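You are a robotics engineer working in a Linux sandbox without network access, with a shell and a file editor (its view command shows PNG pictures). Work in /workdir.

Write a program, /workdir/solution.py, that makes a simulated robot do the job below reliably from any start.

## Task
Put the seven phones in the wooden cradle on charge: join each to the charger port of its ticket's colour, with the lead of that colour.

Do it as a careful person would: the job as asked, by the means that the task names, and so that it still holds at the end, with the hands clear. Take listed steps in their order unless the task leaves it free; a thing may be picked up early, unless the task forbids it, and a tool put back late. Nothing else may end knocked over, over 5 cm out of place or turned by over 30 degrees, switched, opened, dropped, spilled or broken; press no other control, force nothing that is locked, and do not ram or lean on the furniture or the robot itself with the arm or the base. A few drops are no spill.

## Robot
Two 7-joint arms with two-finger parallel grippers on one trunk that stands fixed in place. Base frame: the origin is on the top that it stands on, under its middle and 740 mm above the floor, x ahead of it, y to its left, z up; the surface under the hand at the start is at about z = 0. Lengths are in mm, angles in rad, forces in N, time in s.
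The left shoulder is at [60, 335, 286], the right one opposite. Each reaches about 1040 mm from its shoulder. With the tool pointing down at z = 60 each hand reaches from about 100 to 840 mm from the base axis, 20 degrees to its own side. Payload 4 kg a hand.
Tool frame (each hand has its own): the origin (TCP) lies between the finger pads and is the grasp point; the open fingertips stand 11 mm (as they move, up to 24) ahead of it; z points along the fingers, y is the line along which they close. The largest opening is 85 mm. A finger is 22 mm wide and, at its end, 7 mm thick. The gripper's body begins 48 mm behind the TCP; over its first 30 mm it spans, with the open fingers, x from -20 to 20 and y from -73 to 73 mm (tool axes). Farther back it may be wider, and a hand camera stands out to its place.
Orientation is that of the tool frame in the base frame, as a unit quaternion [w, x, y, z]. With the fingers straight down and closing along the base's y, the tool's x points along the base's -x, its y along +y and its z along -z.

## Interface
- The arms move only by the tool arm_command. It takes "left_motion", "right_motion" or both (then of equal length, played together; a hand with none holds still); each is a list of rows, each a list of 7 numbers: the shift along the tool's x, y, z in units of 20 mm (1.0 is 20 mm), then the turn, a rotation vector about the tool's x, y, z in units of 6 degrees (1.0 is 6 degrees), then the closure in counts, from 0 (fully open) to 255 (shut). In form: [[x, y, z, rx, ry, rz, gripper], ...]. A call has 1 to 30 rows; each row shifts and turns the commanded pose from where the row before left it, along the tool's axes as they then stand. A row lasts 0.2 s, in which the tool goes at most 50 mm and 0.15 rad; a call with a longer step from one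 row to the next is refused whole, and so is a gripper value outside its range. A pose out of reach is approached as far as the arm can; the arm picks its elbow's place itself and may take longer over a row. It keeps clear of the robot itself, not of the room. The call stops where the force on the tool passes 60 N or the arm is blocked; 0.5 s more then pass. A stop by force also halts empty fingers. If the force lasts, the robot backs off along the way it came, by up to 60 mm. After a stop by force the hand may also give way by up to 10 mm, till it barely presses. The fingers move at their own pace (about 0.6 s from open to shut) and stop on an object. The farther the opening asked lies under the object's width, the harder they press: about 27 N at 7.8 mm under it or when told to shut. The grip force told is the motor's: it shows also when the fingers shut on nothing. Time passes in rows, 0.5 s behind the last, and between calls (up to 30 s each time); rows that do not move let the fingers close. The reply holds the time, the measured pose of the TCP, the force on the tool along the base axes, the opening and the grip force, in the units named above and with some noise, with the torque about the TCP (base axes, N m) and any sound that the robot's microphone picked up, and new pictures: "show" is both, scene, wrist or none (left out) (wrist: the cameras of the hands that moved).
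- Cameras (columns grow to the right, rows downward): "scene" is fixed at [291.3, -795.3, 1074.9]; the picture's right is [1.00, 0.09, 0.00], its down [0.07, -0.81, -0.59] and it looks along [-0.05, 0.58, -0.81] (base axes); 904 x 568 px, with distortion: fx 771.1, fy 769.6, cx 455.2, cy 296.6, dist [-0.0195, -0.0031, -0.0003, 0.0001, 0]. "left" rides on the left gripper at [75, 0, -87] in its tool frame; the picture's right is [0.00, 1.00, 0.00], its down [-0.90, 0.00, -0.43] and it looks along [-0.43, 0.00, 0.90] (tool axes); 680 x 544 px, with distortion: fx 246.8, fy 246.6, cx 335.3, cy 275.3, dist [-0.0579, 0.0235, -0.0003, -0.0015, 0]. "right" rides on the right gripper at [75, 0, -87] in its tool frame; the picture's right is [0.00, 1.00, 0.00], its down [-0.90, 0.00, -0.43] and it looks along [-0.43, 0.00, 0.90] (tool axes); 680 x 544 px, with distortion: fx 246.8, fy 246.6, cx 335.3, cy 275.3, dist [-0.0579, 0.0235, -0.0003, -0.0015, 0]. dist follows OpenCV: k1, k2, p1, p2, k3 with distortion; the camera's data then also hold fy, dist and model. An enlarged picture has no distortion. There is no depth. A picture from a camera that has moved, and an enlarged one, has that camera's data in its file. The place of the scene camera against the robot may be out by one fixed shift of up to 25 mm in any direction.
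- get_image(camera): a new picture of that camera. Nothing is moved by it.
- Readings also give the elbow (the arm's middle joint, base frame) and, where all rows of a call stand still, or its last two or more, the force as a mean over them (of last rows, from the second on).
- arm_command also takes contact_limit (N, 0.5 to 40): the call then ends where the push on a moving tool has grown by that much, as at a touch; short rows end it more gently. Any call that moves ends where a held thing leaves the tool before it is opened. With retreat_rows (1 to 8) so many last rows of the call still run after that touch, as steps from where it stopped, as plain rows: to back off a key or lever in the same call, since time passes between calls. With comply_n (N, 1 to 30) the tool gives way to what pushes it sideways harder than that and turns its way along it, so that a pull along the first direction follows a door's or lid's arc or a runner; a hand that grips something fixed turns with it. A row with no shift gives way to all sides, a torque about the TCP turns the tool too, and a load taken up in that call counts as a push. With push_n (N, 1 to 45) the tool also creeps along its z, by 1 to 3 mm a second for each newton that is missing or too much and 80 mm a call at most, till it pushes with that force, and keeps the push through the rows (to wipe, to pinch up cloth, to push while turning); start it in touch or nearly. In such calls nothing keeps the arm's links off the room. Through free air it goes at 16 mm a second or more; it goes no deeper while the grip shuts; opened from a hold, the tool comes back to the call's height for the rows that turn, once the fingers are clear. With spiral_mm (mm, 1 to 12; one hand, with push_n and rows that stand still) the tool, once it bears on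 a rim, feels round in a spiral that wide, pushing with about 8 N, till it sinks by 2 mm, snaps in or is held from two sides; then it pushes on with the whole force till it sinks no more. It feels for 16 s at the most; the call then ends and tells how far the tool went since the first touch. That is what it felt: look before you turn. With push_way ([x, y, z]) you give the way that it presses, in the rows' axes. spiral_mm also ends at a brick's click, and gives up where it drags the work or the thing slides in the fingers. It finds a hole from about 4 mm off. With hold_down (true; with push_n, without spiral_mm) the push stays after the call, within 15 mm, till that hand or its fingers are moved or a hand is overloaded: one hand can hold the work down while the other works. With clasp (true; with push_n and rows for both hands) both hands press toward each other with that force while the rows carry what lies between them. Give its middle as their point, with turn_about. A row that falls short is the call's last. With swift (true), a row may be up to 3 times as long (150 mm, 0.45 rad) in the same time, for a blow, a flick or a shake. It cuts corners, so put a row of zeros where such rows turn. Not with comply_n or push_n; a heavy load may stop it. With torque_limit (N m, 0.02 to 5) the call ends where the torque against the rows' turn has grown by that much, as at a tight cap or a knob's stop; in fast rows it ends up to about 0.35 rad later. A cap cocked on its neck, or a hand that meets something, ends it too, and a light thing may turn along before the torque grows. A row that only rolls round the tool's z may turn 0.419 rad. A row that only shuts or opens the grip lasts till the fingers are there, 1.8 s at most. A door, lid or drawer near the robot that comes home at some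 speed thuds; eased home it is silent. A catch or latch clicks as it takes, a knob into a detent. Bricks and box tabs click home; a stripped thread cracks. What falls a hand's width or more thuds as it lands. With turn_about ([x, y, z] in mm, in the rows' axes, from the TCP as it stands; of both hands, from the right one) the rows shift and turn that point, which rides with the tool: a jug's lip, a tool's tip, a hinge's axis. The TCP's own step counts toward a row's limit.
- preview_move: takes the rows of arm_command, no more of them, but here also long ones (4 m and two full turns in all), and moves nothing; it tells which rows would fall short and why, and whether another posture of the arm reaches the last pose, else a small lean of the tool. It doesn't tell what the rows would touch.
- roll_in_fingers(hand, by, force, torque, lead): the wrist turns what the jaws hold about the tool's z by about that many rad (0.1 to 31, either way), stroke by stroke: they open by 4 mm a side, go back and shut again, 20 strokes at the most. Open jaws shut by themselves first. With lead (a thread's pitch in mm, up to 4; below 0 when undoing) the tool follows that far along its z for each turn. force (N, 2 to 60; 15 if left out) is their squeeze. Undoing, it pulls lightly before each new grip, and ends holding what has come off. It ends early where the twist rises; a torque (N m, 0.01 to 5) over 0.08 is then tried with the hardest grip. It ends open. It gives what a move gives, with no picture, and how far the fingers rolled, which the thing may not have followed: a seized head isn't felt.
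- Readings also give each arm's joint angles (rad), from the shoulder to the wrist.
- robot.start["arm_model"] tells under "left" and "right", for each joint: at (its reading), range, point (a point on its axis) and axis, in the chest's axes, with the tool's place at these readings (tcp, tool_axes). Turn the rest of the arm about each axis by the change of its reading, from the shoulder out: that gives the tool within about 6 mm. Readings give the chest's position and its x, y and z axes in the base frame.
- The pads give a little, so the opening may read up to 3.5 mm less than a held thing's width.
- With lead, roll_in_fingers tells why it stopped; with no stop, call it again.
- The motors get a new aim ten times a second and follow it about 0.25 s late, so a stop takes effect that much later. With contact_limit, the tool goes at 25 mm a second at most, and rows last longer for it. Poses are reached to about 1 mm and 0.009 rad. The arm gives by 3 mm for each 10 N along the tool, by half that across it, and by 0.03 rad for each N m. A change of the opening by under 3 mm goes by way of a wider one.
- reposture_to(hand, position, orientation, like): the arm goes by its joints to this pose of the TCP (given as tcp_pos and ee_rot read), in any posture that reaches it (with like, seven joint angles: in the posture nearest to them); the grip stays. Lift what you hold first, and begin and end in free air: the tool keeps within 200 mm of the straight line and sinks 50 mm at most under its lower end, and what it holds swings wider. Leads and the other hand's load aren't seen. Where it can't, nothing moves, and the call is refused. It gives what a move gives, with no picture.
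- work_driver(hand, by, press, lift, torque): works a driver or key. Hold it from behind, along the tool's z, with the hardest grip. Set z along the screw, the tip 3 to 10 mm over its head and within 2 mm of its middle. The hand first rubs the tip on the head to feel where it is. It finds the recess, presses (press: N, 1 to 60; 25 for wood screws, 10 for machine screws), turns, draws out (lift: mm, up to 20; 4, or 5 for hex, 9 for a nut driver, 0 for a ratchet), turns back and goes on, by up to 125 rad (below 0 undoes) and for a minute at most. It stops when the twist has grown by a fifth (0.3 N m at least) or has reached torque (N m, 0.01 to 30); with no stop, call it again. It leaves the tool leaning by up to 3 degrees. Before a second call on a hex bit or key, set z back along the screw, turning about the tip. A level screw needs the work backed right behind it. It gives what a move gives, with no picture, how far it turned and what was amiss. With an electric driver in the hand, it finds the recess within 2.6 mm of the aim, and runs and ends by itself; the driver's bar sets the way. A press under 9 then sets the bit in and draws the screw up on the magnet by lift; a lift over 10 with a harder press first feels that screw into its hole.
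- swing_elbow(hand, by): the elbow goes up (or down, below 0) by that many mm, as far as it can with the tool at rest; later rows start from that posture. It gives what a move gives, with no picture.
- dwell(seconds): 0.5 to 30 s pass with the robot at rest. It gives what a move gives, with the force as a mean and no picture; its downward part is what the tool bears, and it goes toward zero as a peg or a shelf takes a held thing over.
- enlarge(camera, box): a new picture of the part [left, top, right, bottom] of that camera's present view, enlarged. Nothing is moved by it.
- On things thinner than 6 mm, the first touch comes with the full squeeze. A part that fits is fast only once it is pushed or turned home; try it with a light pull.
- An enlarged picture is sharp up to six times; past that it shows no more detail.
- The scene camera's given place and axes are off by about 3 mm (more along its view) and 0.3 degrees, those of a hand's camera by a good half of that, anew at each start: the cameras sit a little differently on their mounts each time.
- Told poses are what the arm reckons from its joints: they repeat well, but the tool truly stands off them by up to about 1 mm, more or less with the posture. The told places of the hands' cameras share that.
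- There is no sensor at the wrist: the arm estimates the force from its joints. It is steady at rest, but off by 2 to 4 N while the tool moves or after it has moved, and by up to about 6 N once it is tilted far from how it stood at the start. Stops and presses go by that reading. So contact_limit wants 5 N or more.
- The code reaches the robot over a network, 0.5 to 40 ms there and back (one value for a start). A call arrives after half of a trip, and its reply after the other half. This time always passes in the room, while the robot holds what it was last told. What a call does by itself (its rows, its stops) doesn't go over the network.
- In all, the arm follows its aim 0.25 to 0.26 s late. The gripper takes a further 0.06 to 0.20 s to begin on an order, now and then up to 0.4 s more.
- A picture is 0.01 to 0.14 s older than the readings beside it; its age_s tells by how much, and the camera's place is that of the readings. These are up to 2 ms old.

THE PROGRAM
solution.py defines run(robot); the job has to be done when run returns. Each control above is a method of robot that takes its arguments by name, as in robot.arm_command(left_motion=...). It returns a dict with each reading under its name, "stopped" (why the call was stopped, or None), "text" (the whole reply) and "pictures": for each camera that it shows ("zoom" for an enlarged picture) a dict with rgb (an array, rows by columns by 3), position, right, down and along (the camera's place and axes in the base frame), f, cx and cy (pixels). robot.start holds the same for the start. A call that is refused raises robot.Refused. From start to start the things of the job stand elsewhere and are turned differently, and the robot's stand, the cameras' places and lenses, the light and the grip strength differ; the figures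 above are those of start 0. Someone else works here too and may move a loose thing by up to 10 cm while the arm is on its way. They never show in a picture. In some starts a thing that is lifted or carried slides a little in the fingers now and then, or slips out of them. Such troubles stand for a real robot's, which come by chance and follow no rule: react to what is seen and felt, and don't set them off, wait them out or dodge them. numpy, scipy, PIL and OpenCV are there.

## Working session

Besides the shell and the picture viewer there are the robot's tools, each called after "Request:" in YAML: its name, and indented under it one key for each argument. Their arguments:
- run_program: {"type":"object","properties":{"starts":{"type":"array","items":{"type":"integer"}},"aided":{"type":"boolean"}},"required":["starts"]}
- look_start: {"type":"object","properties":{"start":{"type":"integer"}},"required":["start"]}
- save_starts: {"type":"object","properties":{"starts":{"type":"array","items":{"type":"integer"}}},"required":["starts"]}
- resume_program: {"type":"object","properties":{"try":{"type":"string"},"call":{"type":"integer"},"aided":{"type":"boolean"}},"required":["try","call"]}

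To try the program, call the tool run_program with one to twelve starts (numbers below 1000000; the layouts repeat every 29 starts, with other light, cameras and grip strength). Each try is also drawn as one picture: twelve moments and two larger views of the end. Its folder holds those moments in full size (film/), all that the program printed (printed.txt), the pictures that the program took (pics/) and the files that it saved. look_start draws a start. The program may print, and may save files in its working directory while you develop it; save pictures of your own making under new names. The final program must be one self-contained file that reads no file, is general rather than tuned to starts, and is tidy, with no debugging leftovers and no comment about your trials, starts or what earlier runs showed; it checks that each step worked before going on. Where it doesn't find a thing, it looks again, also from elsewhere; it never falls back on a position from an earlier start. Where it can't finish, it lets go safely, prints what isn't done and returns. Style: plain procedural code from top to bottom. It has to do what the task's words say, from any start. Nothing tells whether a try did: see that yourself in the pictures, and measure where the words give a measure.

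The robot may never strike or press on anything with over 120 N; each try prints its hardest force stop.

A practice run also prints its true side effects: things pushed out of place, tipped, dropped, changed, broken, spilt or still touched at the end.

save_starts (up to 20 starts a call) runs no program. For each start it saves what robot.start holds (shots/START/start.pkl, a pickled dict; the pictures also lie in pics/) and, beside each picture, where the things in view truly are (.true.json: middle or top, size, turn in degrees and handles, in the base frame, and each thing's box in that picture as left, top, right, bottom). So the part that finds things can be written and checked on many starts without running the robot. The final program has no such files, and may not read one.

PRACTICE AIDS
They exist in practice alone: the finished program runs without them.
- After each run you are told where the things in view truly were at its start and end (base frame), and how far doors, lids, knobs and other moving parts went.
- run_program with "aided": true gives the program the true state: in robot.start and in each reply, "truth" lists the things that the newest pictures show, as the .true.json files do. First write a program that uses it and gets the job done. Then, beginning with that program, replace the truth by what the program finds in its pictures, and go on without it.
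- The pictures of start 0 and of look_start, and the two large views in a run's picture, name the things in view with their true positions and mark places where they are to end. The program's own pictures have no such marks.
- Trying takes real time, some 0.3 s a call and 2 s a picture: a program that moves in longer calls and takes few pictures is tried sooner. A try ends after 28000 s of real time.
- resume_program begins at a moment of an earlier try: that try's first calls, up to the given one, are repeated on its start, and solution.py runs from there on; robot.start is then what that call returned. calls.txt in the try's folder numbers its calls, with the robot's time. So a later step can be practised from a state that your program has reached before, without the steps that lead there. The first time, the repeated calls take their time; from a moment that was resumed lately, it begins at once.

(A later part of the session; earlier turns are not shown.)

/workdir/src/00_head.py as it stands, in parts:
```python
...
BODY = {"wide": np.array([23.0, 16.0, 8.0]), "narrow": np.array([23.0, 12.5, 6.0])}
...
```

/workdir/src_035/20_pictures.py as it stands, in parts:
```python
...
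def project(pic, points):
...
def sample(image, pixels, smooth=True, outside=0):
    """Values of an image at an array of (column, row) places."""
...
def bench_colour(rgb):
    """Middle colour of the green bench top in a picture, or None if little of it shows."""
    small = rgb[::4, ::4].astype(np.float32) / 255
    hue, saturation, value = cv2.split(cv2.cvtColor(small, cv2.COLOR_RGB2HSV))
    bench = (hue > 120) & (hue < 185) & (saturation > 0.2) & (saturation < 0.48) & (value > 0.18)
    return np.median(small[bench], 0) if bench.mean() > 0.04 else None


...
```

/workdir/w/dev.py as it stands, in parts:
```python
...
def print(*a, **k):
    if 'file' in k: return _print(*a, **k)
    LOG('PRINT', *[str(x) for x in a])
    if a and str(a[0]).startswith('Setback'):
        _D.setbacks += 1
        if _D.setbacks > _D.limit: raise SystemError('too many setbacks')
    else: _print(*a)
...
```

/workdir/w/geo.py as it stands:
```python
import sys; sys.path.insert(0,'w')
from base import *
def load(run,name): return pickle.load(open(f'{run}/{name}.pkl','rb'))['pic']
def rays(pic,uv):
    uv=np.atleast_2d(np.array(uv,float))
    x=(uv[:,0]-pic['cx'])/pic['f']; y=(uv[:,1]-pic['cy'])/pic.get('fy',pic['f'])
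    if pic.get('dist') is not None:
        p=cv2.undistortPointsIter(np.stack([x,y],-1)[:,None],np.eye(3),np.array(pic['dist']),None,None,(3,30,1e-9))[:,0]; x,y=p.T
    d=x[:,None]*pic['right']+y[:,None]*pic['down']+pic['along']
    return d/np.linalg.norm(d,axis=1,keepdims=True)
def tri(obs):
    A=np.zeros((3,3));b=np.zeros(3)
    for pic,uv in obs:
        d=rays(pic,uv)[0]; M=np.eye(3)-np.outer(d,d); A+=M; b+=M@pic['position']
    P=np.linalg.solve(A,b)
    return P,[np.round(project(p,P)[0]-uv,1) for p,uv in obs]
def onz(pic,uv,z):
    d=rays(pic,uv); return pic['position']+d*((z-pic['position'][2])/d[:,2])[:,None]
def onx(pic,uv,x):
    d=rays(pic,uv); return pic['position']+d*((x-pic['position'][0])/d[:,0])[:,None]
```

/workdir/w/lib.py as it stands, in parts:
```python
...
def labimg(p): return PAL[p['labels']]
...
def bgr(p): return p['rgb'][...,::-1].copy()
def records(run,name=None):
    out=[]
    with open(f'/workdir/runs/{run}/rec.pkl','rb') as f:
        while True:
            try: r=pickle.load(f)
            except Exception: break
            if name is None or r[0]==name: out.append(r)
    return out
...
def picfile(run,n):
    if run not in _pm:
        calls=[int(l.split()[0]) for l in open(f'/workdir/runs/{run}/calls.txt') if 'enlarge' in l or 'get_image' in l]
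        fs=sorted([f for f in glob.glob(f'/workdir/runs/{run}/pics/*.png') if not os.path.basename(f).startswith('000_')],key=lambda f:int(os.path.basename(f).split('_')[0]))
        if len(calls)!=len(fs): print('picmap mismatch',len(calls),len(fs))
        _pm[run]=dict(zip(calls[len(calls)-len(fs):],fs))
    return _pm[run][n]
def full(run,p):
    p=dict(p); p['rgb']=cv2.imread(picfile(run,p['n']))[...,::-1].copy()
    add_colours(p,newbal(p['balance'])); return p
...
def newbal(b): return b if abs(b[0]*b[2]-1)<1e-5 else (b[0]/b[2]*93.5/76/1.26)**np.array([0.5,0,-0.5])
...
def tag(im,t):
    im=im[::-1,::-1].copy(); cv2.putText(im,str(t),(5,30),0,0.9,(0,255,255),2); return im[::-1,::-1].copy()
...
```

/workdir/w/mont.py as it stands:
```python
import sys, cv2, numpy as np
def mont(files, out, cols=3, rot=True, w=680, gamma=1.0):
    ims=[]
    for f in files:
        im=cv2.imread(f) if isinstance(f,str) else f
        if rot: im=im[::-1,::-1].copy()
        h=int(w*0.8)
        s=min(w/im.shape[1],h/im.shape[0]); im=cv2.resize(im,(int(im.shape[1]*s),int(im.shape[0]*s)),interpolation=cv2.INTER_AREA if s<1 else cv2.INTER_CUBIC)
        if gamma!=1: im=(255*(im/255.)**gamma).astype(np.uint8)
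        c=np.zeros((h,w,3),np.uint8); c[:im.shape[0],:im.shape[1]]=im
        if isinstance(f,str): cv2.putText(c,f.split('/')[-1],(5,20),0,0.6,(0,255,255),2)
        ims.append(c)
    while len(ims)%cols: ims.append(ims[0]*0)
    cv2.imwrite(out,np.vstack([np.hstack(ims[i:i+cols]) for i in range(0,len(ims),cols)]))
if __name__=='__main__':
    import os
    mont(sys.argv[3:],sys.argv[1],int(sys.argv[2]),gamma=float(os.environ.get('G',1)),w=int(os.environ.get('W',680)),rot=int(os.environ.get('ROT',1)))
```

```bash
cd /workdir; python3 w/lg.py 041 | cut -c1-200 | head -70; grep -n "work_on green" runs/041_start189/log.txt | head -3
```

```text
start184 [re] 35:Ple [bl] 62:Ple 79:Sye 107:Fye 133:Sbl 162:Fbl [pu] 199:Ple 217:Swh 245:Fwh [gr] 282:Ple 300:Sre pinch 316:LAYle 316:Ple 333:Sre 362:Fre 388:Spu 418:Fpu 446:Sor pinch 457:LAYri 475:So

start185 [bl] 35:Ple [re] 63:Ple 80:Sye 109:Fye [pu] 145:Ple 163:Sbl 192:Fbl 218:Swh 248:Fwh [gr] 284:Ple [or] 312:Ple 329:Sre 359:Fre 385:Spu 414:Fpu 442:Sor 470:For 498:Sgr TWIST 517:LAYle 517:Ple 5

start186 [re] 35:Ple [bl] 63:Ple 80:Sye 109:Fye [pu] 147:Ple 165:Sbl 194:Fbl 220:Swh {231 left the} !231 stopped in row 11 (left hand): held thing left tool; commanded pose is! 238:Swh 266:Fwh [gr] 30

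start187 [re] 35:Ple [bl] 63:Ple 81:Sye 112:Fye [pu] 151:Ple 168:Sbl 197:Fbl 223:Swh 252:Fwh [gr] 289:Ple 306:Sre 336:Fre 362:Spu 392:Fpu 420:Sor 449:For 476:Sgr 506:Fgr #558 t944  END real 1526.68 cp

start188 [bl] 36:Ple [pu] 65:Ple [re] 93:Ple 110:Sye 138:Fye 164:Sbl 200:Fbl 226:Swh 255:Fwh [gr] 291:Ple 308:Sre 338:Fre 364:Spu 394:Fpu 422:Sor 453:For 480:Sgr 509:Fgr #561 t975  END real 1496.25 cp

start189 [re] 35:Ple [bl] 62:Ple 80:Sye 108:Fye [pu] 144:Ple 161:Sbl 190:Fbl 216:Swh 245:Fwh [gr] 282:Ple 299:Sre 329:Fre 357:Spu 386:Fpu 420:Sor 449:For 476:Sgr 505:Fgr {518 pop} 560:UNPLUGor !565 gr

start190 [bl] 36:Ple [re] 65:Ple 82:Sye 111:Fye [pu] 150:Ple 167:Sbl 196:Fbl 222:Swh 251:Fwh [gr] 288:Ple 306:Sre 336:Fre 362:Spu 392:Fpu 420:Sor 449:For 476:Sgr 513:Fgr #565 t965  END real 1511.12 cp

start191 [re] 35:Ple [bl] 62:Ple 80:Sye 108:Fye [pu] 144:Ple 161:Sbl 190:Fbl 216:Swh 245:Fwh [gr] 282:Ple 300:Sre 330:Fre [or] 368:Ple 386:Spu 415:Fpu 443:Sor 472:For 500:Sgr 530:Fgr #582 t1005  END r

start192 [re] 35:Ple [bl] 64:Ple 82:Sye 110:Fye [pu] 147:Ple 164:Sbl 188:LAYle 188:Ple 205:Sbl !237 grip on blue lead missed! 244:Sbl pinch 254:LAYle 254:Ple 271:Sbl 299:Fbl 314:Fbl 347:Swh 375:Fwh [g

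start193 [bl] 35:Ple [re] 63:Ple 80:Sye 108:Fye [pu] 146:Ple 163:Sbl 193:Fbl 220:Swh 249:Fwh [gr] 286:Ple 304:Sre 334:Fre 362:Spu 391:Fpu 419:Sor 451:For 466:For 501:Sgr 538:Fgr #591 t1021  END real 1

start194 [re] 35:Ple [bl] 63:Ple [pu] 90:Ple 107:Sye !107 no plug of yellow lead was found that can be gripped! 113:Sye !113 no plug of yellow lead was found that can be gripped! 119:Sye !119 no plug 

start210 [re] pinch 35:Ple [bl] 63:Ple 80:Sye 108:Fye [pu] 144:Ple 161:Sbl 190:Fbl 216:Swh NOFIT 240:LAYri 258:Swh 288:Fwh [gr] 325:Ple 343:Sre 373:Fre [or] 411:Ple 429:Spu 457:Fpu 485:Sor 520:For 548

264:#469 t801  >work_on green
283:#505 t867  >work_on green
```

View /workdir/runs/041_start189/film.png

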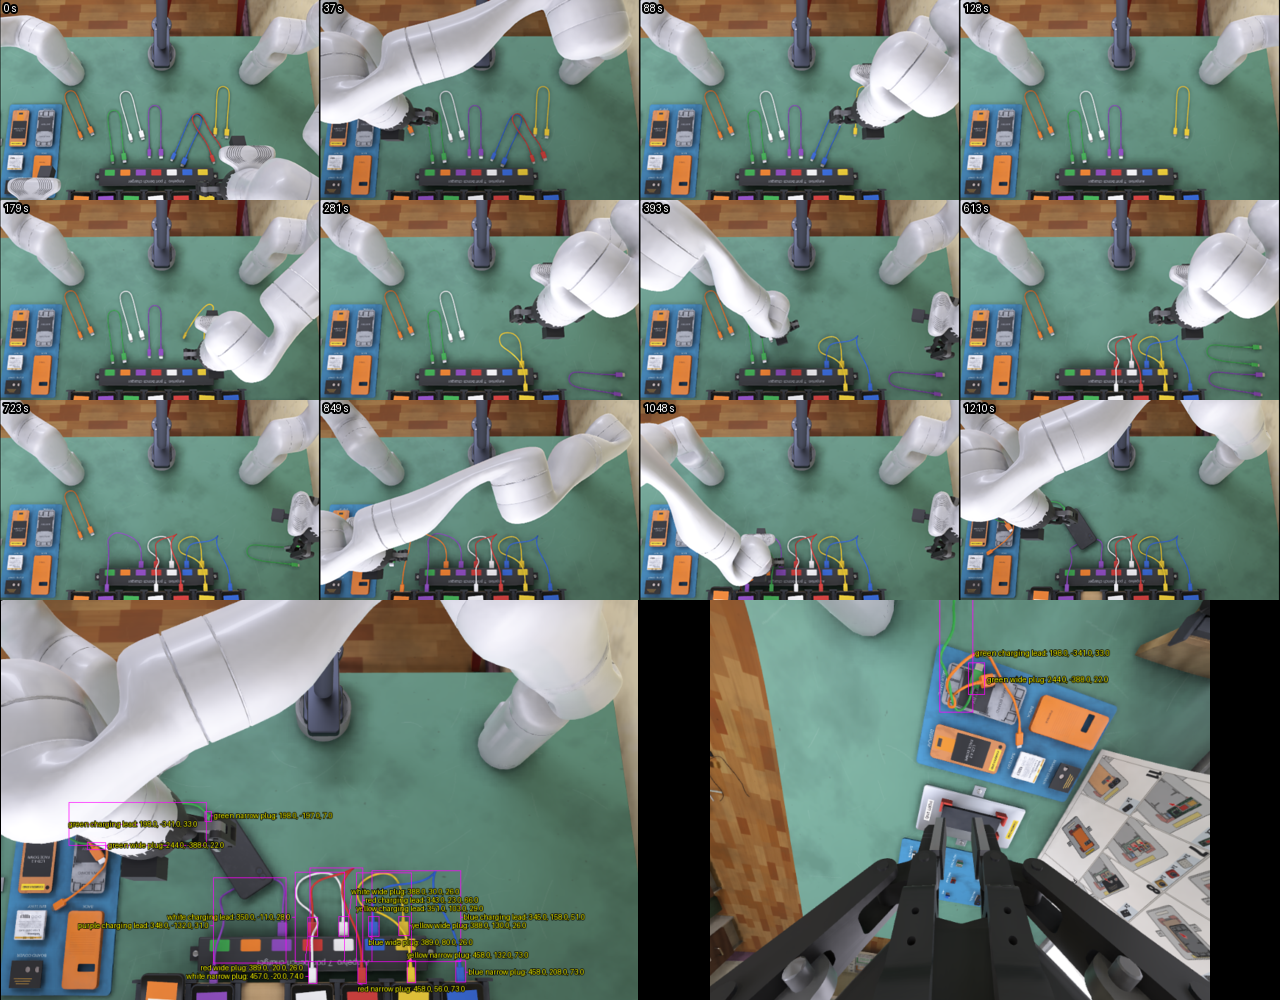

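```bash
cd /workdir && python3 w/lg.py 041_start189 449 760 | cut -c1-210
```

```text
#449 plug_in = True
#449 >work_on orange
#449 >finish_lead orange narrow
#455 seen = (<orange narrow [348.8 -211.2 3.7] ypr[-24. 2.4 2.6] s0.60>)
#455 plan_grip = <[344.2 -209.2 24.7] ypr[24. -0. 0.] o19.5 held=<orange narrow w12.5 rTrue [-5. 0. 21.7] ypr[0. -0. 0.]> room=2.5 s5.20>
#457 move right [344.1 -209.8 24.6] F [-0.4 0.5 2.4] w 19.20
#458 picked w 12.50
#461 way_past_cables = [0. 0. 0.]
#463 held <orange narrow w12.5 rTrue [-6.8 0.5 21.7] ypr[0. -0. 0.]> pic463
#463 port = ([470.4 -247.6 72.5], 0.64)
#465 move right [453.6 -248. 93.7] F [-11.4 -1.1 2.9] w 12.5 heard: snap
#466 move right [453.7 -248. 93.8] F [-13.7 -1.5 4.1] w 12.50
#469 plug_in = True
#469 >work_on green
#476 >start_lead green
#476 guesses_on = (<green wide [334.2 460.1 3.] ypr[90. -0. 0.] s1.00>, <green narrow [393.2 447.1 3.] ypr[84. -0. 0.] s1.00>)
#482 seen = (<green narrow [392.9 449.3 2.6] ypr[82.3 0.1 -1.4] s0.77>, <green wide [333.9 461.0 3.3] ypr[89. -0.3 0.5] s0.68>)
#482 plan_grip = <[333.8 456.0 24.7] ypr[-89. -0. 0.] o23.0 held=<green wide w16.0 rTrue [-5. 0. 20.7] ypr[0. -0. 0.]> room=2.5 s7.20>
#484 move left [333.2 456.2 25.5] F [0.4 -0.2 2.] w 22.90
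#485 picked w 16.10
#494 plug_lies_near = True
#497 way_past_cables = [0. -30.8 -0.]
#499 held <green wide w16.0 rTrue [-4.0 -0.2 21.4] ypr[0. -0. 0.]> pic499
#499 port = ([399.5 -170.2 26.], 0.83)
#501 move left [384.7 -170.4 47.1] F [-7.3 -0.2 3.4] w 16.1 heard: snap
#502 move left [385.1 -170.6 47.3] F [-15.1 1.8 4.9] w 16.10
#505 plug_in = True
#505 >work_on green
#505 >finish_lead green narrow
#512 seen = (<green narrow [358.9 -252.4 3.9] ypr[-14.2 0.4 2.7] s0.62>)
#512 plan_grip = <[357.0 -251.9 24.7] ypr[14.2 -0. 0.] o19.5 held=<green narrow w12.5 rTrue [-2. 0. 21.7] ypr[0. -0. 0.]> room=1.7 s4.13>
#514 move right [356.7 -252.7 24.2] F [0.2 0. 2.3] w 20.00
#515 picked w 12.50
#518 move right [440.1 -95.3 137.7] F [-1.1 -0.3 1.2] w 12.5 heard: pop
#518 way_past_cables = [0. 0. 0.]
#520 held <green narrow w12.5 rTrue [-3.1 0.0 21.4] ypr[0. -0. 0.]> pic520
#520 port = ([470.3 -95.6 72.5], 0.79)
#522 move right [456.4 -95.7 93.8] F [-12. -2.5 3.7] w 12.5 heard: snap
#523 move right [456.5 -95.6 93.8] F [-15.4 -3. 5.4] w 12.50
#526 plug_in = True
#529 seat_gap blue narrow (-1.75, 0.00, 0.96)
#531 seat_gap yellow narrow (-1.58, 0.00, 0.94)
#533 seat_gap yellow wide (-1.47, 0.00, 0.52)
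#535 seat_gap blue wide (-1.17, 0.00, 0.64)
#537 seat_gap red narrow (-1.85, 0.00, 0.91)
#539 seat_gap white wide (-1.21, 0.00, 0.85)
#542 seat_gap white narrow (-1.46, 0.00, 0.77)
#544 seat_gap red wide (-0.76, 0.00, 0.47)
#546 seat_gap purple wide (-0.85, 0.00, 0.66)
#548 seat_gap green narrow (-1.34, 0.01, 0.85)
#550 seat_gap orange wide (-0.43, 0.00, 0.59)
#552 seat_gap green wide (-0.64, 0.00, 0.58)
#554 seat_gap purple narrow (-1.26, 0.00, 0.94)
#556 seat_gap orange narrow (4.60, 0.11, 0.23)
#558 seat_gap orange narrow (6.07, 0.01, 0.01)
#560 seat_gap orange narrow (8.00, 0.03, 0.06)
#560 >unplug orange narrow 6.07
#561 way_past_cables = [0. 0. 0.]
#562 move right [446.1 -247.1 110.9] F [-3. -2.3 15.4] w 20.80
#563 move right [445.6 -246.7 111.8] F [-2.8 0.2 5.5] w 20.3 STOP limit
#564 move right [445.9 -246.5 111.9] F [-4.4 -1.7 10.7] w 20.30
#565 PRINT Setback: the grip on the orange lead missed
#566 >work_on orange
#566 >finish_lead orange narrow
#573 guesses_on = (<orange narrow [337.2 -117.8 3.] ypr[-180. -0. 0.] s0.68>, <orange wide [387.2 -117.8 3.] ypr[0. -0. 0.] s0.83>)
#580 seen = ()
#588 seen = ()
#588 PRINT Setback: no plug of the orange lead was found that can be gripped
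#588 >work_on orange
#588 >finish_lead orange narrow
#595 guesses_on = (<orange narrow [336.2 -117.8 3.] ypr[-180. -0. 0.] s0.71>, <orange wide [387.2 -117.8 3.] ypr[0. -0. 0.] s0.84>)
#602 seen = ()
#608 seen = ()
#608 PRINT Setback: no plug of the orange lead was found that can be gripped
#608 >work_on orange
#608 >finish_lead orange narrow
#615 guesses_on = (<orange narrow [336.2 -117.8 3.] ypr[-180. -0. 0.] s0.69>, <orange wide [385.2 -117.8 3.] ypr[0. -0. 0.] s0.81>)
#622 seen = ()
#628 seen = ()
#628 PRINT Setback: no plug of the orange lead was found that can be gripped
#628 >work_on orange
#635 free_strip = 235.01
#635 >unplug orange wide
#638 way_past_cables = [0. -10.3 -0.]
#640 move right [382.9 -119.6 45.5] F [0.2 -1.3 1.3] w 23.90
#641 picked w 16.10
#642 move right [357.4 -119.7 44.8] F [1.1 -0.9 1.] w 16.1 heard: pop
#643 unplug = right
#643 >lay_out right 235.01
#645 move right [358.2 -131.5 294.9] F [-0.2 -1.1 -1.8] w 16.1 heard: pop
#652 move right [344.7 -218.3 26.5] F [1.7 -0.7 3.4] w 16.10
#654 move right [344.5 -218.1 137.9] F [-0.1 -2. -1.2] w 22.1 heard: thud
#655 move right [250.2 -520.9 260.3] F [0.5 0.1 0.2] w 22.1 heard: thud
#657 seat_gap blue narrow (-1.71, 0.00, 0.91)
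#659 seat_gap yellow narrow (-1.52, 0.00, 0.94)
#661 seat_gap yellow wide (-1.24, 0.00, 0.62)
#663 seat_gap blue wide (-1.38, 0.00, 0.64)
#665 seat_gap red narrow (-1.57, 0.01, 0.93)
#667 seat_gap white wide (-1.21, 0.00, 0.72)
#670 seat_gap white narrow (-1.47, 0.01, 0.72)
#672 seat_gap red wide (-0.78, 0.00, 0.49)
#674 seat_gap purple wide (-0.69, 0.00, 0.62)
#676 seat_gap green narrow (3.63, 0.00, 0.51)
#678 seat_gap green narrow (3.60, 0.01, 0.51)
#680 seat_gap green narrow (3.92, 0.01, 0.54)
#680 >unplug green narrow 3.63
#681 way_past_cables = [0. 0. 0.]
#683 move right [448.6 -95.4 92.2] F [-0.2 -0.3 1.9] w 20.00
#685 PRINT Setback: the grip on the green lead missed
#688 seat_gap green wide (2.46, 0.01, 0.50)
#690 seat_gap green wide (2.58, 0.01, 0.41)
#692 seat_gap green wide (2.69, 0.01, 0.64)
#692 >unplug green wide 2.58
#694 way_past_cables = [0. -26.3 -0.]
#696 move right [379.7 -169.7 45.1] F [1.2 -1.5 1.6] w 23.90
#698 PRINT Setback: the grip on the green lead missed
#701 seat_gap purple narrow (-0.57, 0.13, 0.83)
#703 seat_gap purple narrow (-0.38, 0.13, 0.84)
#705 seat_gap purple narrow (-0.26, 0.13, 0.78)
#705 >unplug purple narrow 1
#706 way_past_cables = [0. 0. 0.]
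#708 move right [451.2 -171.3 92.6] F [-0.4 0.2 0.9] w 20.30
#709 picked w 12.50
#710 move right [426.1 -171.8 93.3] F [1.4 -0.2 0.4] w 12.5 heard: pop
#711 unplug = right
#713 way_past_cables = [0. 0. 0.]
#715 held <purple narrow rTrue w12.5 [-7.4 0.3 20.] ypr[0. -0. 0.]> pic715
#715 port = ([469.8 -171.4 72.5], 0.69)
#717 move right [452.5 -171.5 92.7] F [-9.9 -0.8 3.2] w 12.5 heard: snap
#718 move right [452.8 -171.5 92.8] F [-15.6 -0.6 5.6] w 12.50
#721 plug_in = True
#721 >work_on orange
#728 >start_lead orange
#728 guesses_on = ()
#728 PRINT Setback: no plug of the orange lead was found that can be gripped
#728 >work_on orange
#734 >start_lead orange
#734 guesses_on = ()
#734 PRINT Setback: no plug of the orange lead was found that can be gripped
#734 >work_on orange
#740 >start_lead orange
#740 guesses_on = ()
#740 PRINT Setback: no plug of the orange lead was found that can be gripped
#740 >work_on orange
#746 >start_lead orange
#746 guesses_on = ()
#746 PRINT Setback: no plug of the orange lead was found that can be gripped
#746 >work_on orange
#752 >start_lead orange
#752 guesses_on = ()
#752 PRINT Setback: no plug of the orange lead was found that can be gripped
#752 END real 2062.6 cpu 92.28
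```

```bash
cd /workdir && python3 w/v.py 4 041s189:499,508,510,512,520,554,556,560,561,571,580,637 && ls runs/041_start189/film
```

```text
00_0s.png
01_37s.png
02_88s.png
03_128s.png
04_179s.png
05_281s.png
06_393s.png
07_613s.png
08_723s.png
09_849s.png
10_1048s.png
11_1210s.png
```

View /workdir/w/m.png

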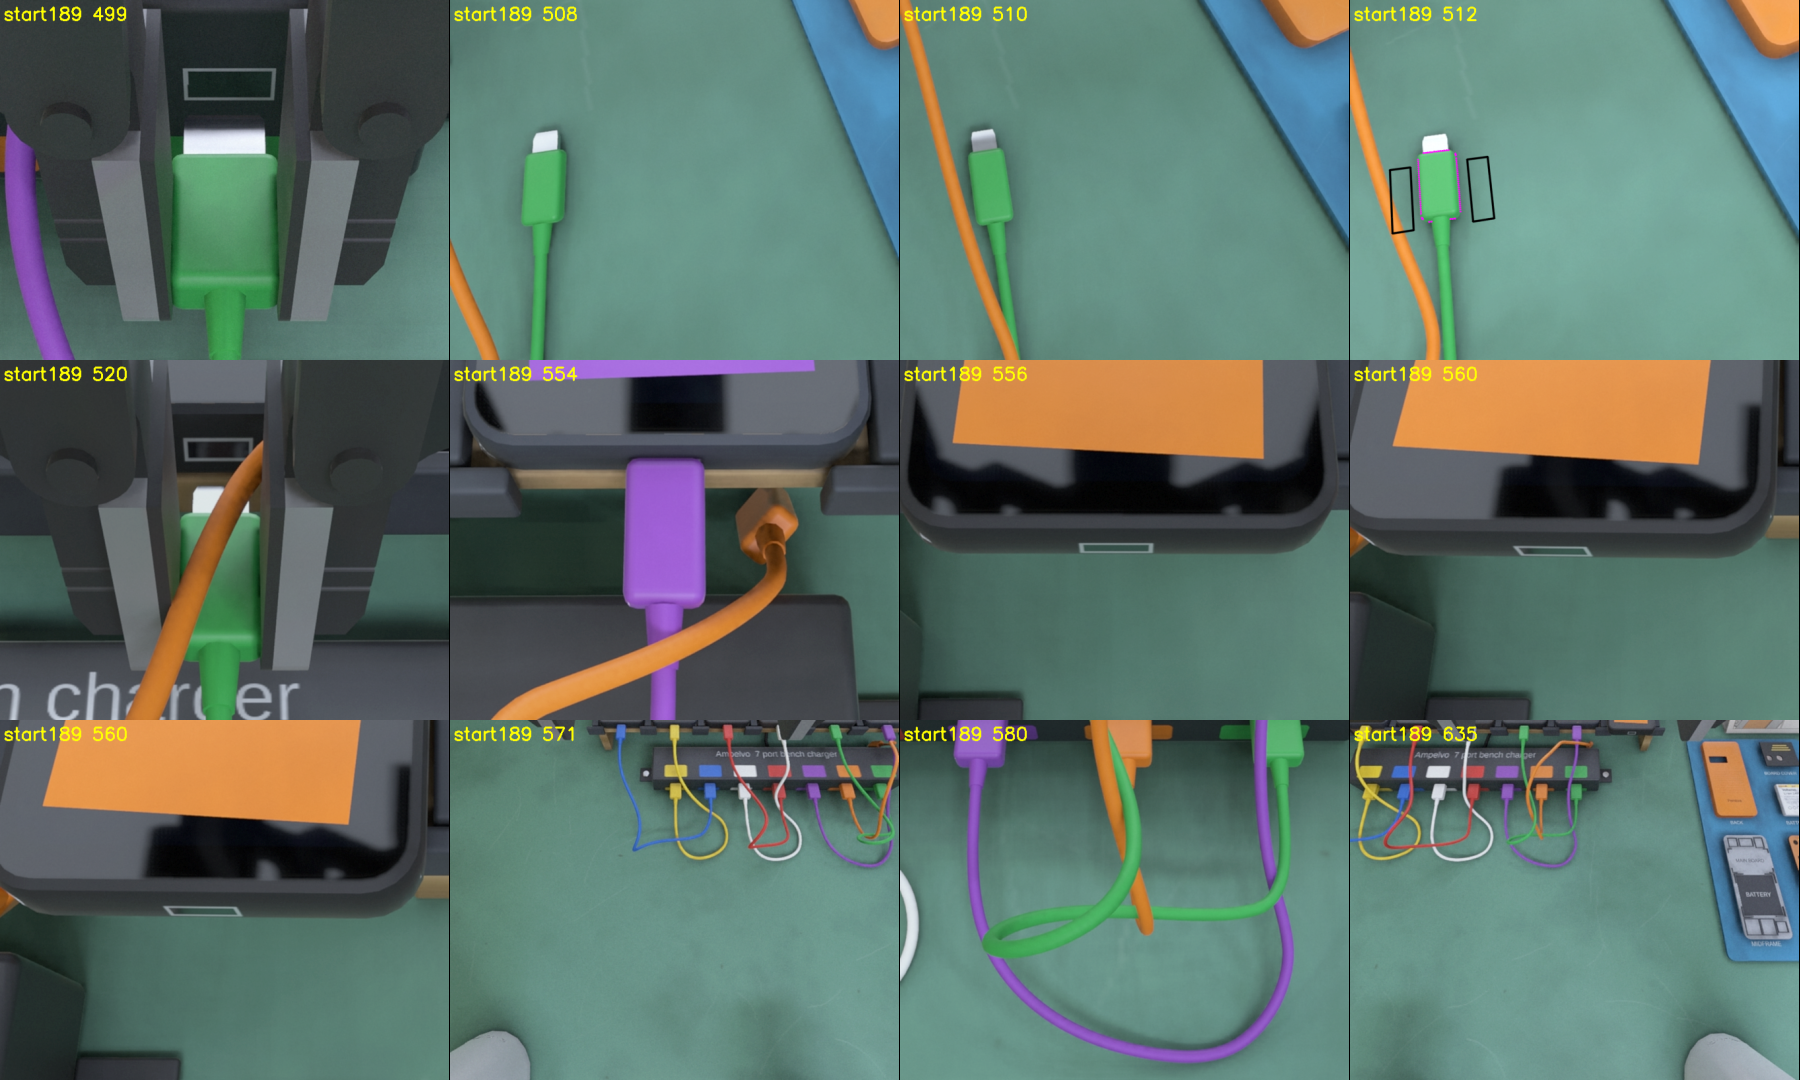

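```bash
cd /workdir && python3 w/lg.py 041 | grep -E "!|NOFIT|UNPLUG|TWIST|pinch|\{" | cut -c1-900; python3 w/lg.py 041_start194 100 200 | cut -c1-230 | head -50
```

```text
start184 [re] 35:Ple [bl] 62:Ple 79:Sye 107:Fye 133:Sbl 162:Fbl [pu] 199:Ple 217:Swh 245:Fwh [gr] 282:Ple 300:Sre pinch 316:LAYle 316:Ple 333:Sre 362:Fre 388:Spu 418:Fpu 446:Sor pinch 457:LAYri 475:Sor 504:For 531:Sgr 561:Fgr #613 t1040  END real 1731.88 cpu 68.60
start185 [bl] 35:Ple [re] 63:Ple 80:Sye 109:Fye [pu] 145:Ple 163:Sbl 192:Fbl 218:Swh 248:Fwh [gr] 284:Ple [or] 312:Ple 329:Sre 359:Fre 385:Spu 414:Fpu 442:Sor 470:For 498:Sgr TWIST 517:LAYle 517:Ple 535:Sgr pinch 557:LAYle 557:Ple 574:Sgr TWIST 593:LAYle 593:Ple 611:Sgr pinch 622:LAYle 622:Ple 639:Sgr 669:Fgr #721 t1259  END real 1997.65 cpu 79.92
start186 [re] 35:Ple [bl] 63:Ple 80:Sye 109:Fye [pu] 147:Ple 165:Sbl 194:Fbl 220:Swh {231 left the} !231 stopped in row 11 (left hand): held thing left tool; commanded pose is! 238:Swh 266:Fwh [gr] 303:Ple 321:Sre 351:Fre [or] 387:Ple 405:Spu 434:Fpu 462:Sor 497:For 525:Sgr 555:Fgr #607 t1024  END real 1619.23 cpu 70.14
start189 [re] 35:Ple [bl] 62:Ple 80:Sye 108:Fye [pu] 144:Ple 161:Sbl 190:Fbl 216:Swh 245:Fwh [gr] 282:Ple 299:Sre 329:Fre 357:Spu 386:Fpu 420:Sor 449:For 476:Sgr 505:Fgr {518 pop} 560:UNPLUGor !565 grip on orange lead missed! 566:For !588 no plug of orange lead was found that can be gripped! 588:For !608 no plug of orange lead was found that can be gripped! 608:For !628 no plug of orange lead was found that can be gripped! 635:UNPLUGor {642 pop} 643:LAYri {645 pop} {654 thud} {655 thud} 680:UNPLUGgr !685 grip on green lead missed! 692:UNPLUGgr !698 grip on green lead missed! 705:UNPLUGpu {710 pop} 728:Sor !728 no plug of orange lead was found that can be gripped! 734:Sor !734 no plug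 of orange lead was found that can be gripped! 740:Sor !740 no plug of orange lead was found that can be gripped! 746:Sor !746 no plug of orange lead was found that can be gripped! 752:Sor !752 no plug of ora
start192 [re] 35:Ple [bl] 64:Ple 82:Sye 110:Fye [pu] 147:Ple 164:Sbl 188:LAYle 188:Ple 205:Sbl !237 grip on blue lead missed! 244:Sbl pinch 254:LAYle 254:Ple 271:Sbl 299:Fbl 314:Fbl 347:Swh 375:Fwh [gr] 412:Ple 429:Sre 459:Fre 485:Spu 514:Fpu 542:Sor 574:For 601:Sgr 630:Fgr #682 t1182  END real 1957.45 cpu 81.88
start194 [re] 35:Ple [bl] 63:Ple [pu] 90:Ple 107:Sye !107 no plug of yellow lead was found that can be gripped! 113:Sye !113 no plug of yellow lead was found that can be gripped! 119:Sye !119 no plug of yellow lead was found that can be gripped! 125:Sye 153:Fye [or] 179:Sbl 208:Fbl 234:Swh 264:Fwh [gr] 301:Ple 319:Sre pinch 335:LAYle 353:Sre 383:Fre 410:Spu 439:Fpu 467:Sor 496:For !508 grip on orange lead missed! 509:For !532 grip on orange lead missed! 533:For 574:Sgr 605:Fgr #657 t1124  END real 1791.46 cpu 79.50
start210 [re] pinch 35:Ple [bl] 63:Ple 80:Sye 108:Fye [pu] 144:Ple 161:Sbl 190:Fbl 216:Swh NOFIT 240:LAYri 258:Swh 288:Fwh [gr] 325:Ple 343:Sre 373:Fre [or] 411:Ple 429:Spu 457:Fpu 485:Sor 520:For 548:Sgr 579:Fgr #631 t1071  END real 1713.65 cpu 70.53
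#101 >work_on yellow
#107 >start_lead yellow
#107 guesses_on = ()
#107 PRINT Setback: no plug of the yellow lead was found that can be gripped
#107 >work_on yellow
#113 >start_lead yellow
#113 guesses_on = ()
#113 PRINT Setback: no plug of the yellow lead was found that can be gripped
#113 >work_on yellow
#119 >start_lead yellow
#119 guesses_on = ()
#119 PRINT Setback: no plug of the yellow lead was found that can be gripped
#119 >work_on yellow
#125 >start_lead yellow
#125 guesses_on = (<yellow narrow [302.1 145.5 3.] ypr[-18. -0. 0.] s0.54>)
#131 seen = (<yellow wide [311.5 182.8 3.4] ypr[-13.3 -2.7 1.7] s0.55>, <yellow narrow [301.7 144.0 3.0] ypr[-14. -2.6 -0.8] s0.52>)
#131 plan_grip = <[306.7 184.0 24.7] ypr[13.3 -0. 0.] o23.0 held=<yellow wide w16.0 rTrue [-5. -0. 20.7] ypr[0. -0. 0.]> room=2.5 s7.20>
#133 move left [306.6 183.7 25.1] F [-1.3 0.4 1.3] w 22.70
#134 picked w 16.00
#143 plug_lies_near = True
#145 way_past_cables = [0. 0. 0.]
#147 held <yellow wide w16.0 rTrue [-5.9 0.2 21.] ypr[0. -0. 0.]> pic147
#147 port = ([349.1 80.4 26.], 0.79)
#149 move left [333.2 80.4 47.5] F [-9.7 -1.1 4.9] w 16.0 heard: snap
#150 move left [333.4 80.4 47.5] F [-13.3 -1.1 6.2] w 16.00
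#153 plug_in = True
#153 >work_on yellow
#153 >finish_lead yellow narrow
#159 seen = (<yellow narrow [277.5 -18.2 3.3] ypr[-35.5 -0.5 -1.5] s0.55>)
#159 plan_grip = <[273.4 -15.3 24.7] ypr[35.5 -0. 0.] o19.5 held=<yellow narrow w12.5 rTrue [-5. 0. 21.7] ypr[0. -0. 0.]> room=2.5 s5.20>
#161 move left [273.6 -14.8 25.4] F [-1.6 -0.7 1.2] w 19.80
#162 picked w 12.50
#165 way_past_cables = [0. 0. 0.]
#167 held <yellow narrow w12.5 rTrue [-5.2 -0.0 22.4] ypr[0. -0. 0.]> pic167
#167 port = ([419.6 82.2 72.5], 0.45)
#169 move left [404.2 82. 94.9] F [-10.3 1.2 4.2] w 12.5 heard: snap
#170 move left [404.4 82. 95.] F [-15.9 0.2 5.8] w 12.50
#173 plug_in = True
#173 >work_on blue
#179 lead_in_the_way = orange
#179 >start_lead blue
#179 guesses_on = (<blue wide [463.1 410.5 3.] ypr[90. -0. 0.] s1.00>, <blue narrow [524.1 398.5 3.] ypr[78. -0. 0.] s1.00>)
#185 seen = (<blue wide [463.0 411.0 3.0] ypr[89. -1.4 -0.5] s0.59>, <blue narrow [524.9 399.1 2.2] ypr[80.8 -0.8 -1.2] s0.45>)
#185 plan_grip = <[462.9 406.0 24.7] ypr[-89. -0. 0.] o23.0 held=<blue wide w16.0 rTrue [-5. 0. 20.7] ypr[0. -0. 0.]> room=2.5 s7.20>
#187 move left [462.7 405.3 25.2] F [0.7 -0.3 2.5] w 23.70
#188 picked w 16.00
#198 plug_lies_near = True
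#200 way_past_cables = [0. 0. 0.]
```

```bash
cd /workdir && python3 - <<'E'
import sys; sys.path.insert(0,'w')
from lib import *
run='041_start194'
P={r[1]:r[4] for r in records(run,'pic')}
L=[]
for n in (105,131):
    p=full(run,P[n]); L+=[tag(bgr(p),n),labimg(p)]
    print(n,p['balance'],bench_colour(p['rgb']),np.percentile(p['rgb'],99.95))
p=full(run,P[105]); u,v=project(p,np.array([311.5,183,3])).round().astype(int); print(p['rgb'][v-2:v+3,u-2:u+3].reshape(-1,3).mean(0),p['hue'][v,u],p['saturation'][v,u])
p=full(run,P[131]); u,v=project(p,np.array([311.5,183,6])).round().astype(int); print(p['rgb'][v-2:v+3,u-2:u+3].reshape(-1,3).mean(0),p['hue'][v,u],p['saturation'][v,u])
mont(L,'/workdir/w/m.png',2,w=800)
E
```

```text
105 [0.91 1.   1.1 ] [0.56 0.72 0.58] 255.0
131 [0.91 1.   1.1 ] [0.53 0.68 0.55] 255.0
[254.6  234.56 102.56] 38.658123 0.6243187
[254.64 240.72 110.72] 44.887066 0.5761219
```

View /workdir/w/m.png

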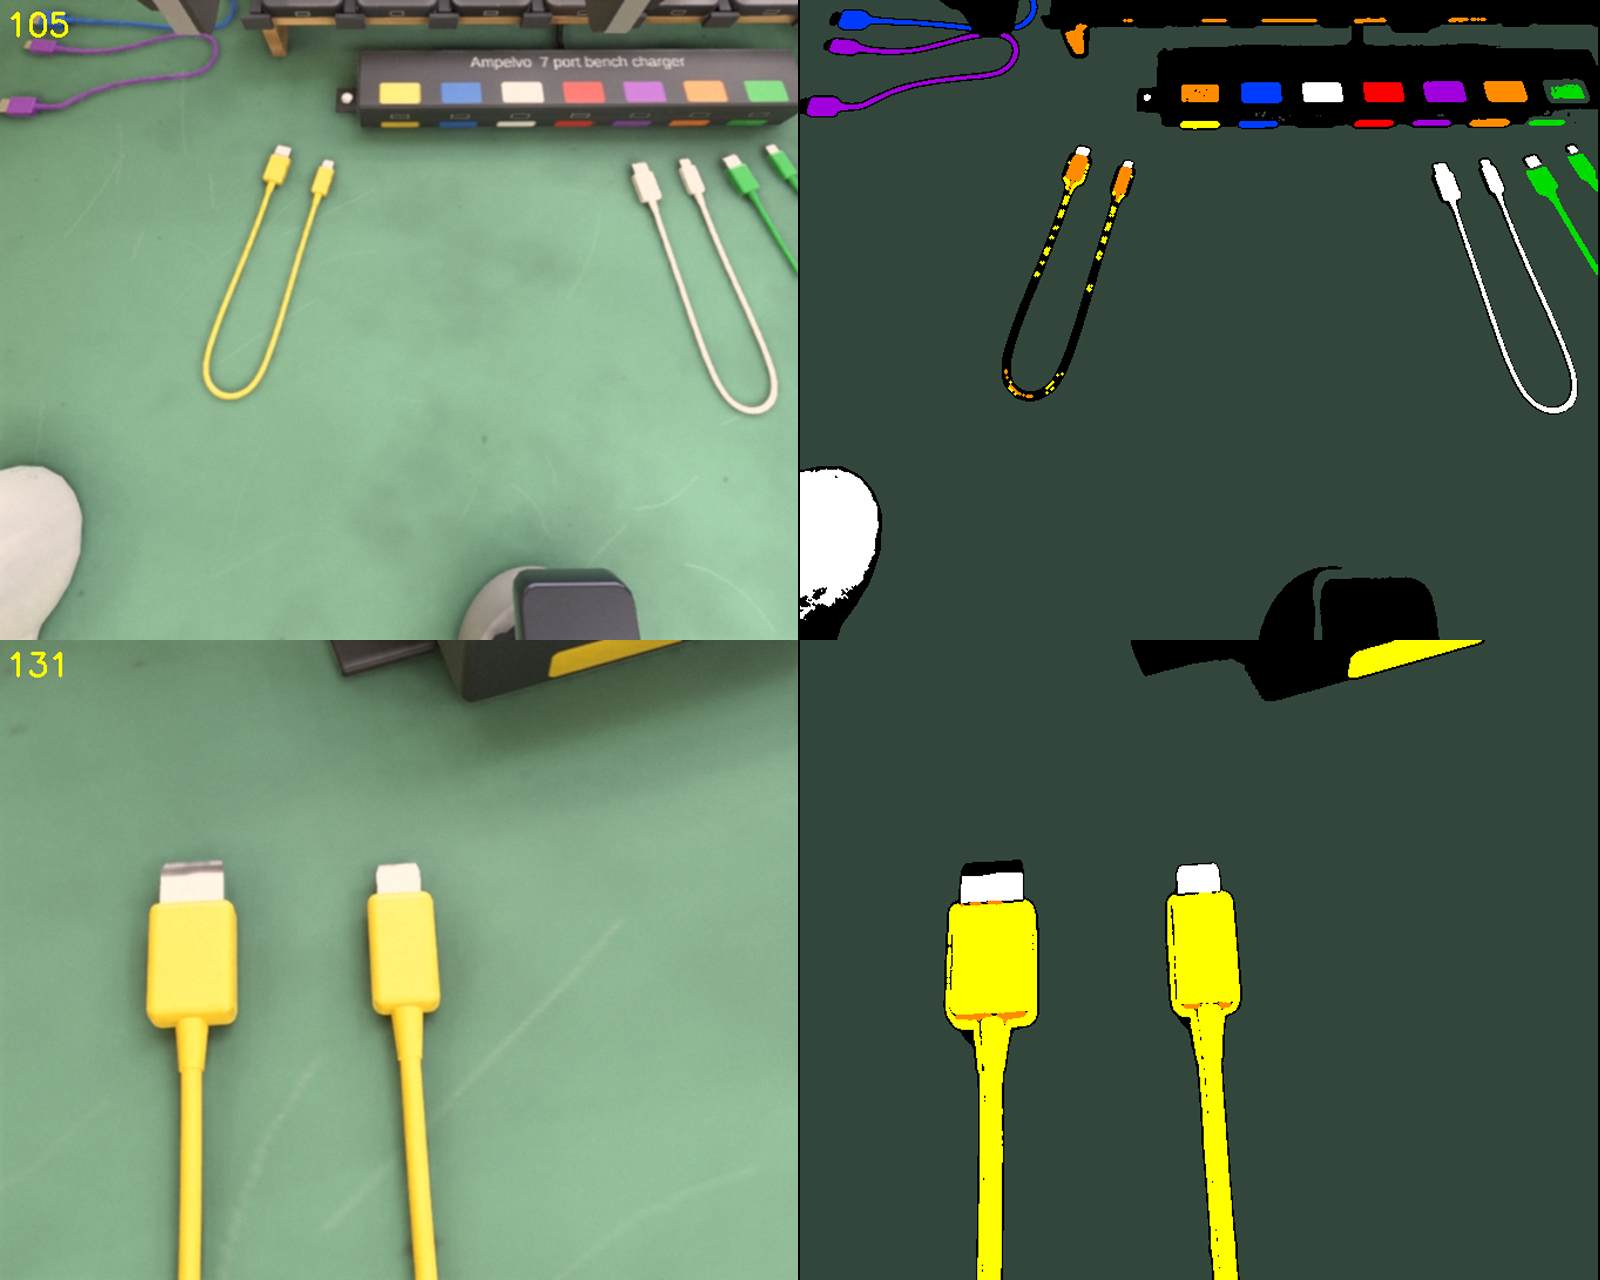

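```bash
cd /workdir && cat > w/ycol.py <<'E'
from lib import *
rows=[]
for d in sorted(glob.glob('/workdir/runs/0[1-4]*_start*/rec.pkl')):
    run=d.split('/')[3]
    if not os.path.exists(f'/workdir/runs/{run}/calls.txt'): continue
    R=records(run); P={r[1]:r[4] for r in R if r[0]=='pic'}
    if not P or min(P)>20: continue
    try: picfile(run,min(P))
    except Exception: continue
    seen=[(r[1],q) for r in R if r[0]=='plugs_in_views' for q in r[4] if q.colour in ('yellow','orange') and q.score>0.4 and q.centre[2]<8]
    maps=[r for r in R if r[0]=='map_bench']
    for n,q in seen:
        ks=sorted(k for k in P if k<=n)[-3:]
        m=[r for r in maps if r[2]<=n and n-r[2]<12]
        km=[k for k in P if m and m[-1][1]<k<=m[-1][2]]
        for k in ks+km:
            p=P[k]
            try: rgb=cv2.imread(picfile(run,k))[...,::-1]
            except Exception: continue
            pts=q.centre+np.array([(a,b,BODY[q.kind][2]/2) for a in (-6,-3,0,3,6) for b in (-2,0,2)])@q.axes.T
            px=project(p,pts)
            if (px<5).any() or (px>np.array(rgb.shape[1::-1])-5).any(): continue
            c=np.median(sample(rgb.astype(np.float32),px),0)/255
            b=bench_colour(rgb)
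            if b is None: continue
            # bench right round the plug
            ring=sample(rgb.astype(np.float32),project(p,q.centre+np.array([(45*np.cos(t),45*np.sin(t),-3) for t in np.arange(0,6.28,0.1)])),outside=0)/255
            ring=ring[(ring[:,1]>ring[:,0]*1.1)&(ring[:,1]>ring[:,2])]
            loc=np.median(ring,0) if len(ring)>8 else b
            rows.append((run,k,k in km,q.colour,c,b,loc,newbal(p['balance']),max(np.percentile(rgb[::2,::2],99.95)/255,0.92)))
pickle.dump(rows,open('/workdir/w/ycol.pkl','wb')); print(len(rows))
E
time python3 w/ycol.py | tail -1
```

```text
2716
real	1m24.029s
user	1m10.605s
sys	0m2.116s
```

```bash
cd /workdir && python3 - <<'E'
import pickle,numpy as np,cv2
rows=pickle.load(open('w/ycol.pkl','rb'))
im=np.full((900,1800,3),255,np.uint8)
def plot(k,x,y,col,xr,yr,clip):
    ox,oy=(k%3)*600,(k//3)*450
    u=int(ox+20+560*(x-xr[0])/(xr[1]-xr[0])); v=int(oy+430-410*(y-yr[0])/(yr[1]-yr[0]))
    cv2.circle(im,(u,v),2,col,-1 if clip else 1)
def axes(k,xr,yr,t):
    ox,oy=(k%3)*600,(k//3)*450
    cv2.rectangle(im,(ox+20,oy+20),(ox+580,oy+430),(0,0,0)); cv2.putText(im,t,(ox+30,oy+14),0,0.5,(0,0,0))
    for f in np.linspace(0,1,6):
        cv2.putText(im,'%.2f'%(xr[0]+f*(xr[1]-xr[0])),(int(ox+5+555*f),oy+445),0,0.4,(0,0,0))
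        cv2.putText(im,'%.2f'%(yr[0]+f*(yr[1]-yr[0])),(ox+22,int(oy+428-400*f)),0,0.4,(0,0,0))
S=[((0.3,0.85),(0.8,2.3),'level vs G/level'),((0.3,0.85),(1.2,2.7),'level vs R/level (unclipped)'),((0.3,0.85),(0.3,1.05),'level vs G'),
   ((0.1,0.85),(0.3,1.05),'B vs G (balanced)'),((0.3,0.85),(10,70),'level vs plain hue'),((0.3,0.85),(0.8,2.3),'local level vs G/local')]
for k,(xr,yr,t) in enumerate(S): axes(k,xr,yr,t)
for run,n,ismap,colour,c,b,loc,bal,top in rows:
    level=(b*bal).max(); cb=c*bal; clip=c[0]>top-0.035
    col=((0,170,170) if not clip else (0,140,0)) if colour=='yellow' else ((0,120,255) if not clip else (0,0,200))
    hue=cv2.cvtColor(np.float32(cb)[None,None],cv2.COLOR_RGB2HSV)[0,0,0]
    V=[(level,cb[1]/level),(level,cb[0]/level) if not clip else None,(level,cb[1]),(cb[2],cb[1]),(level,hue),(loc[1],cb[1]/loc[1])]
    for k,v in enumerate(V):
        if v: plot(k,*v,col,*S[k][:2],clip)
cv2.imwrite('w/m.png',im)
E
```

```text
(no output)
```

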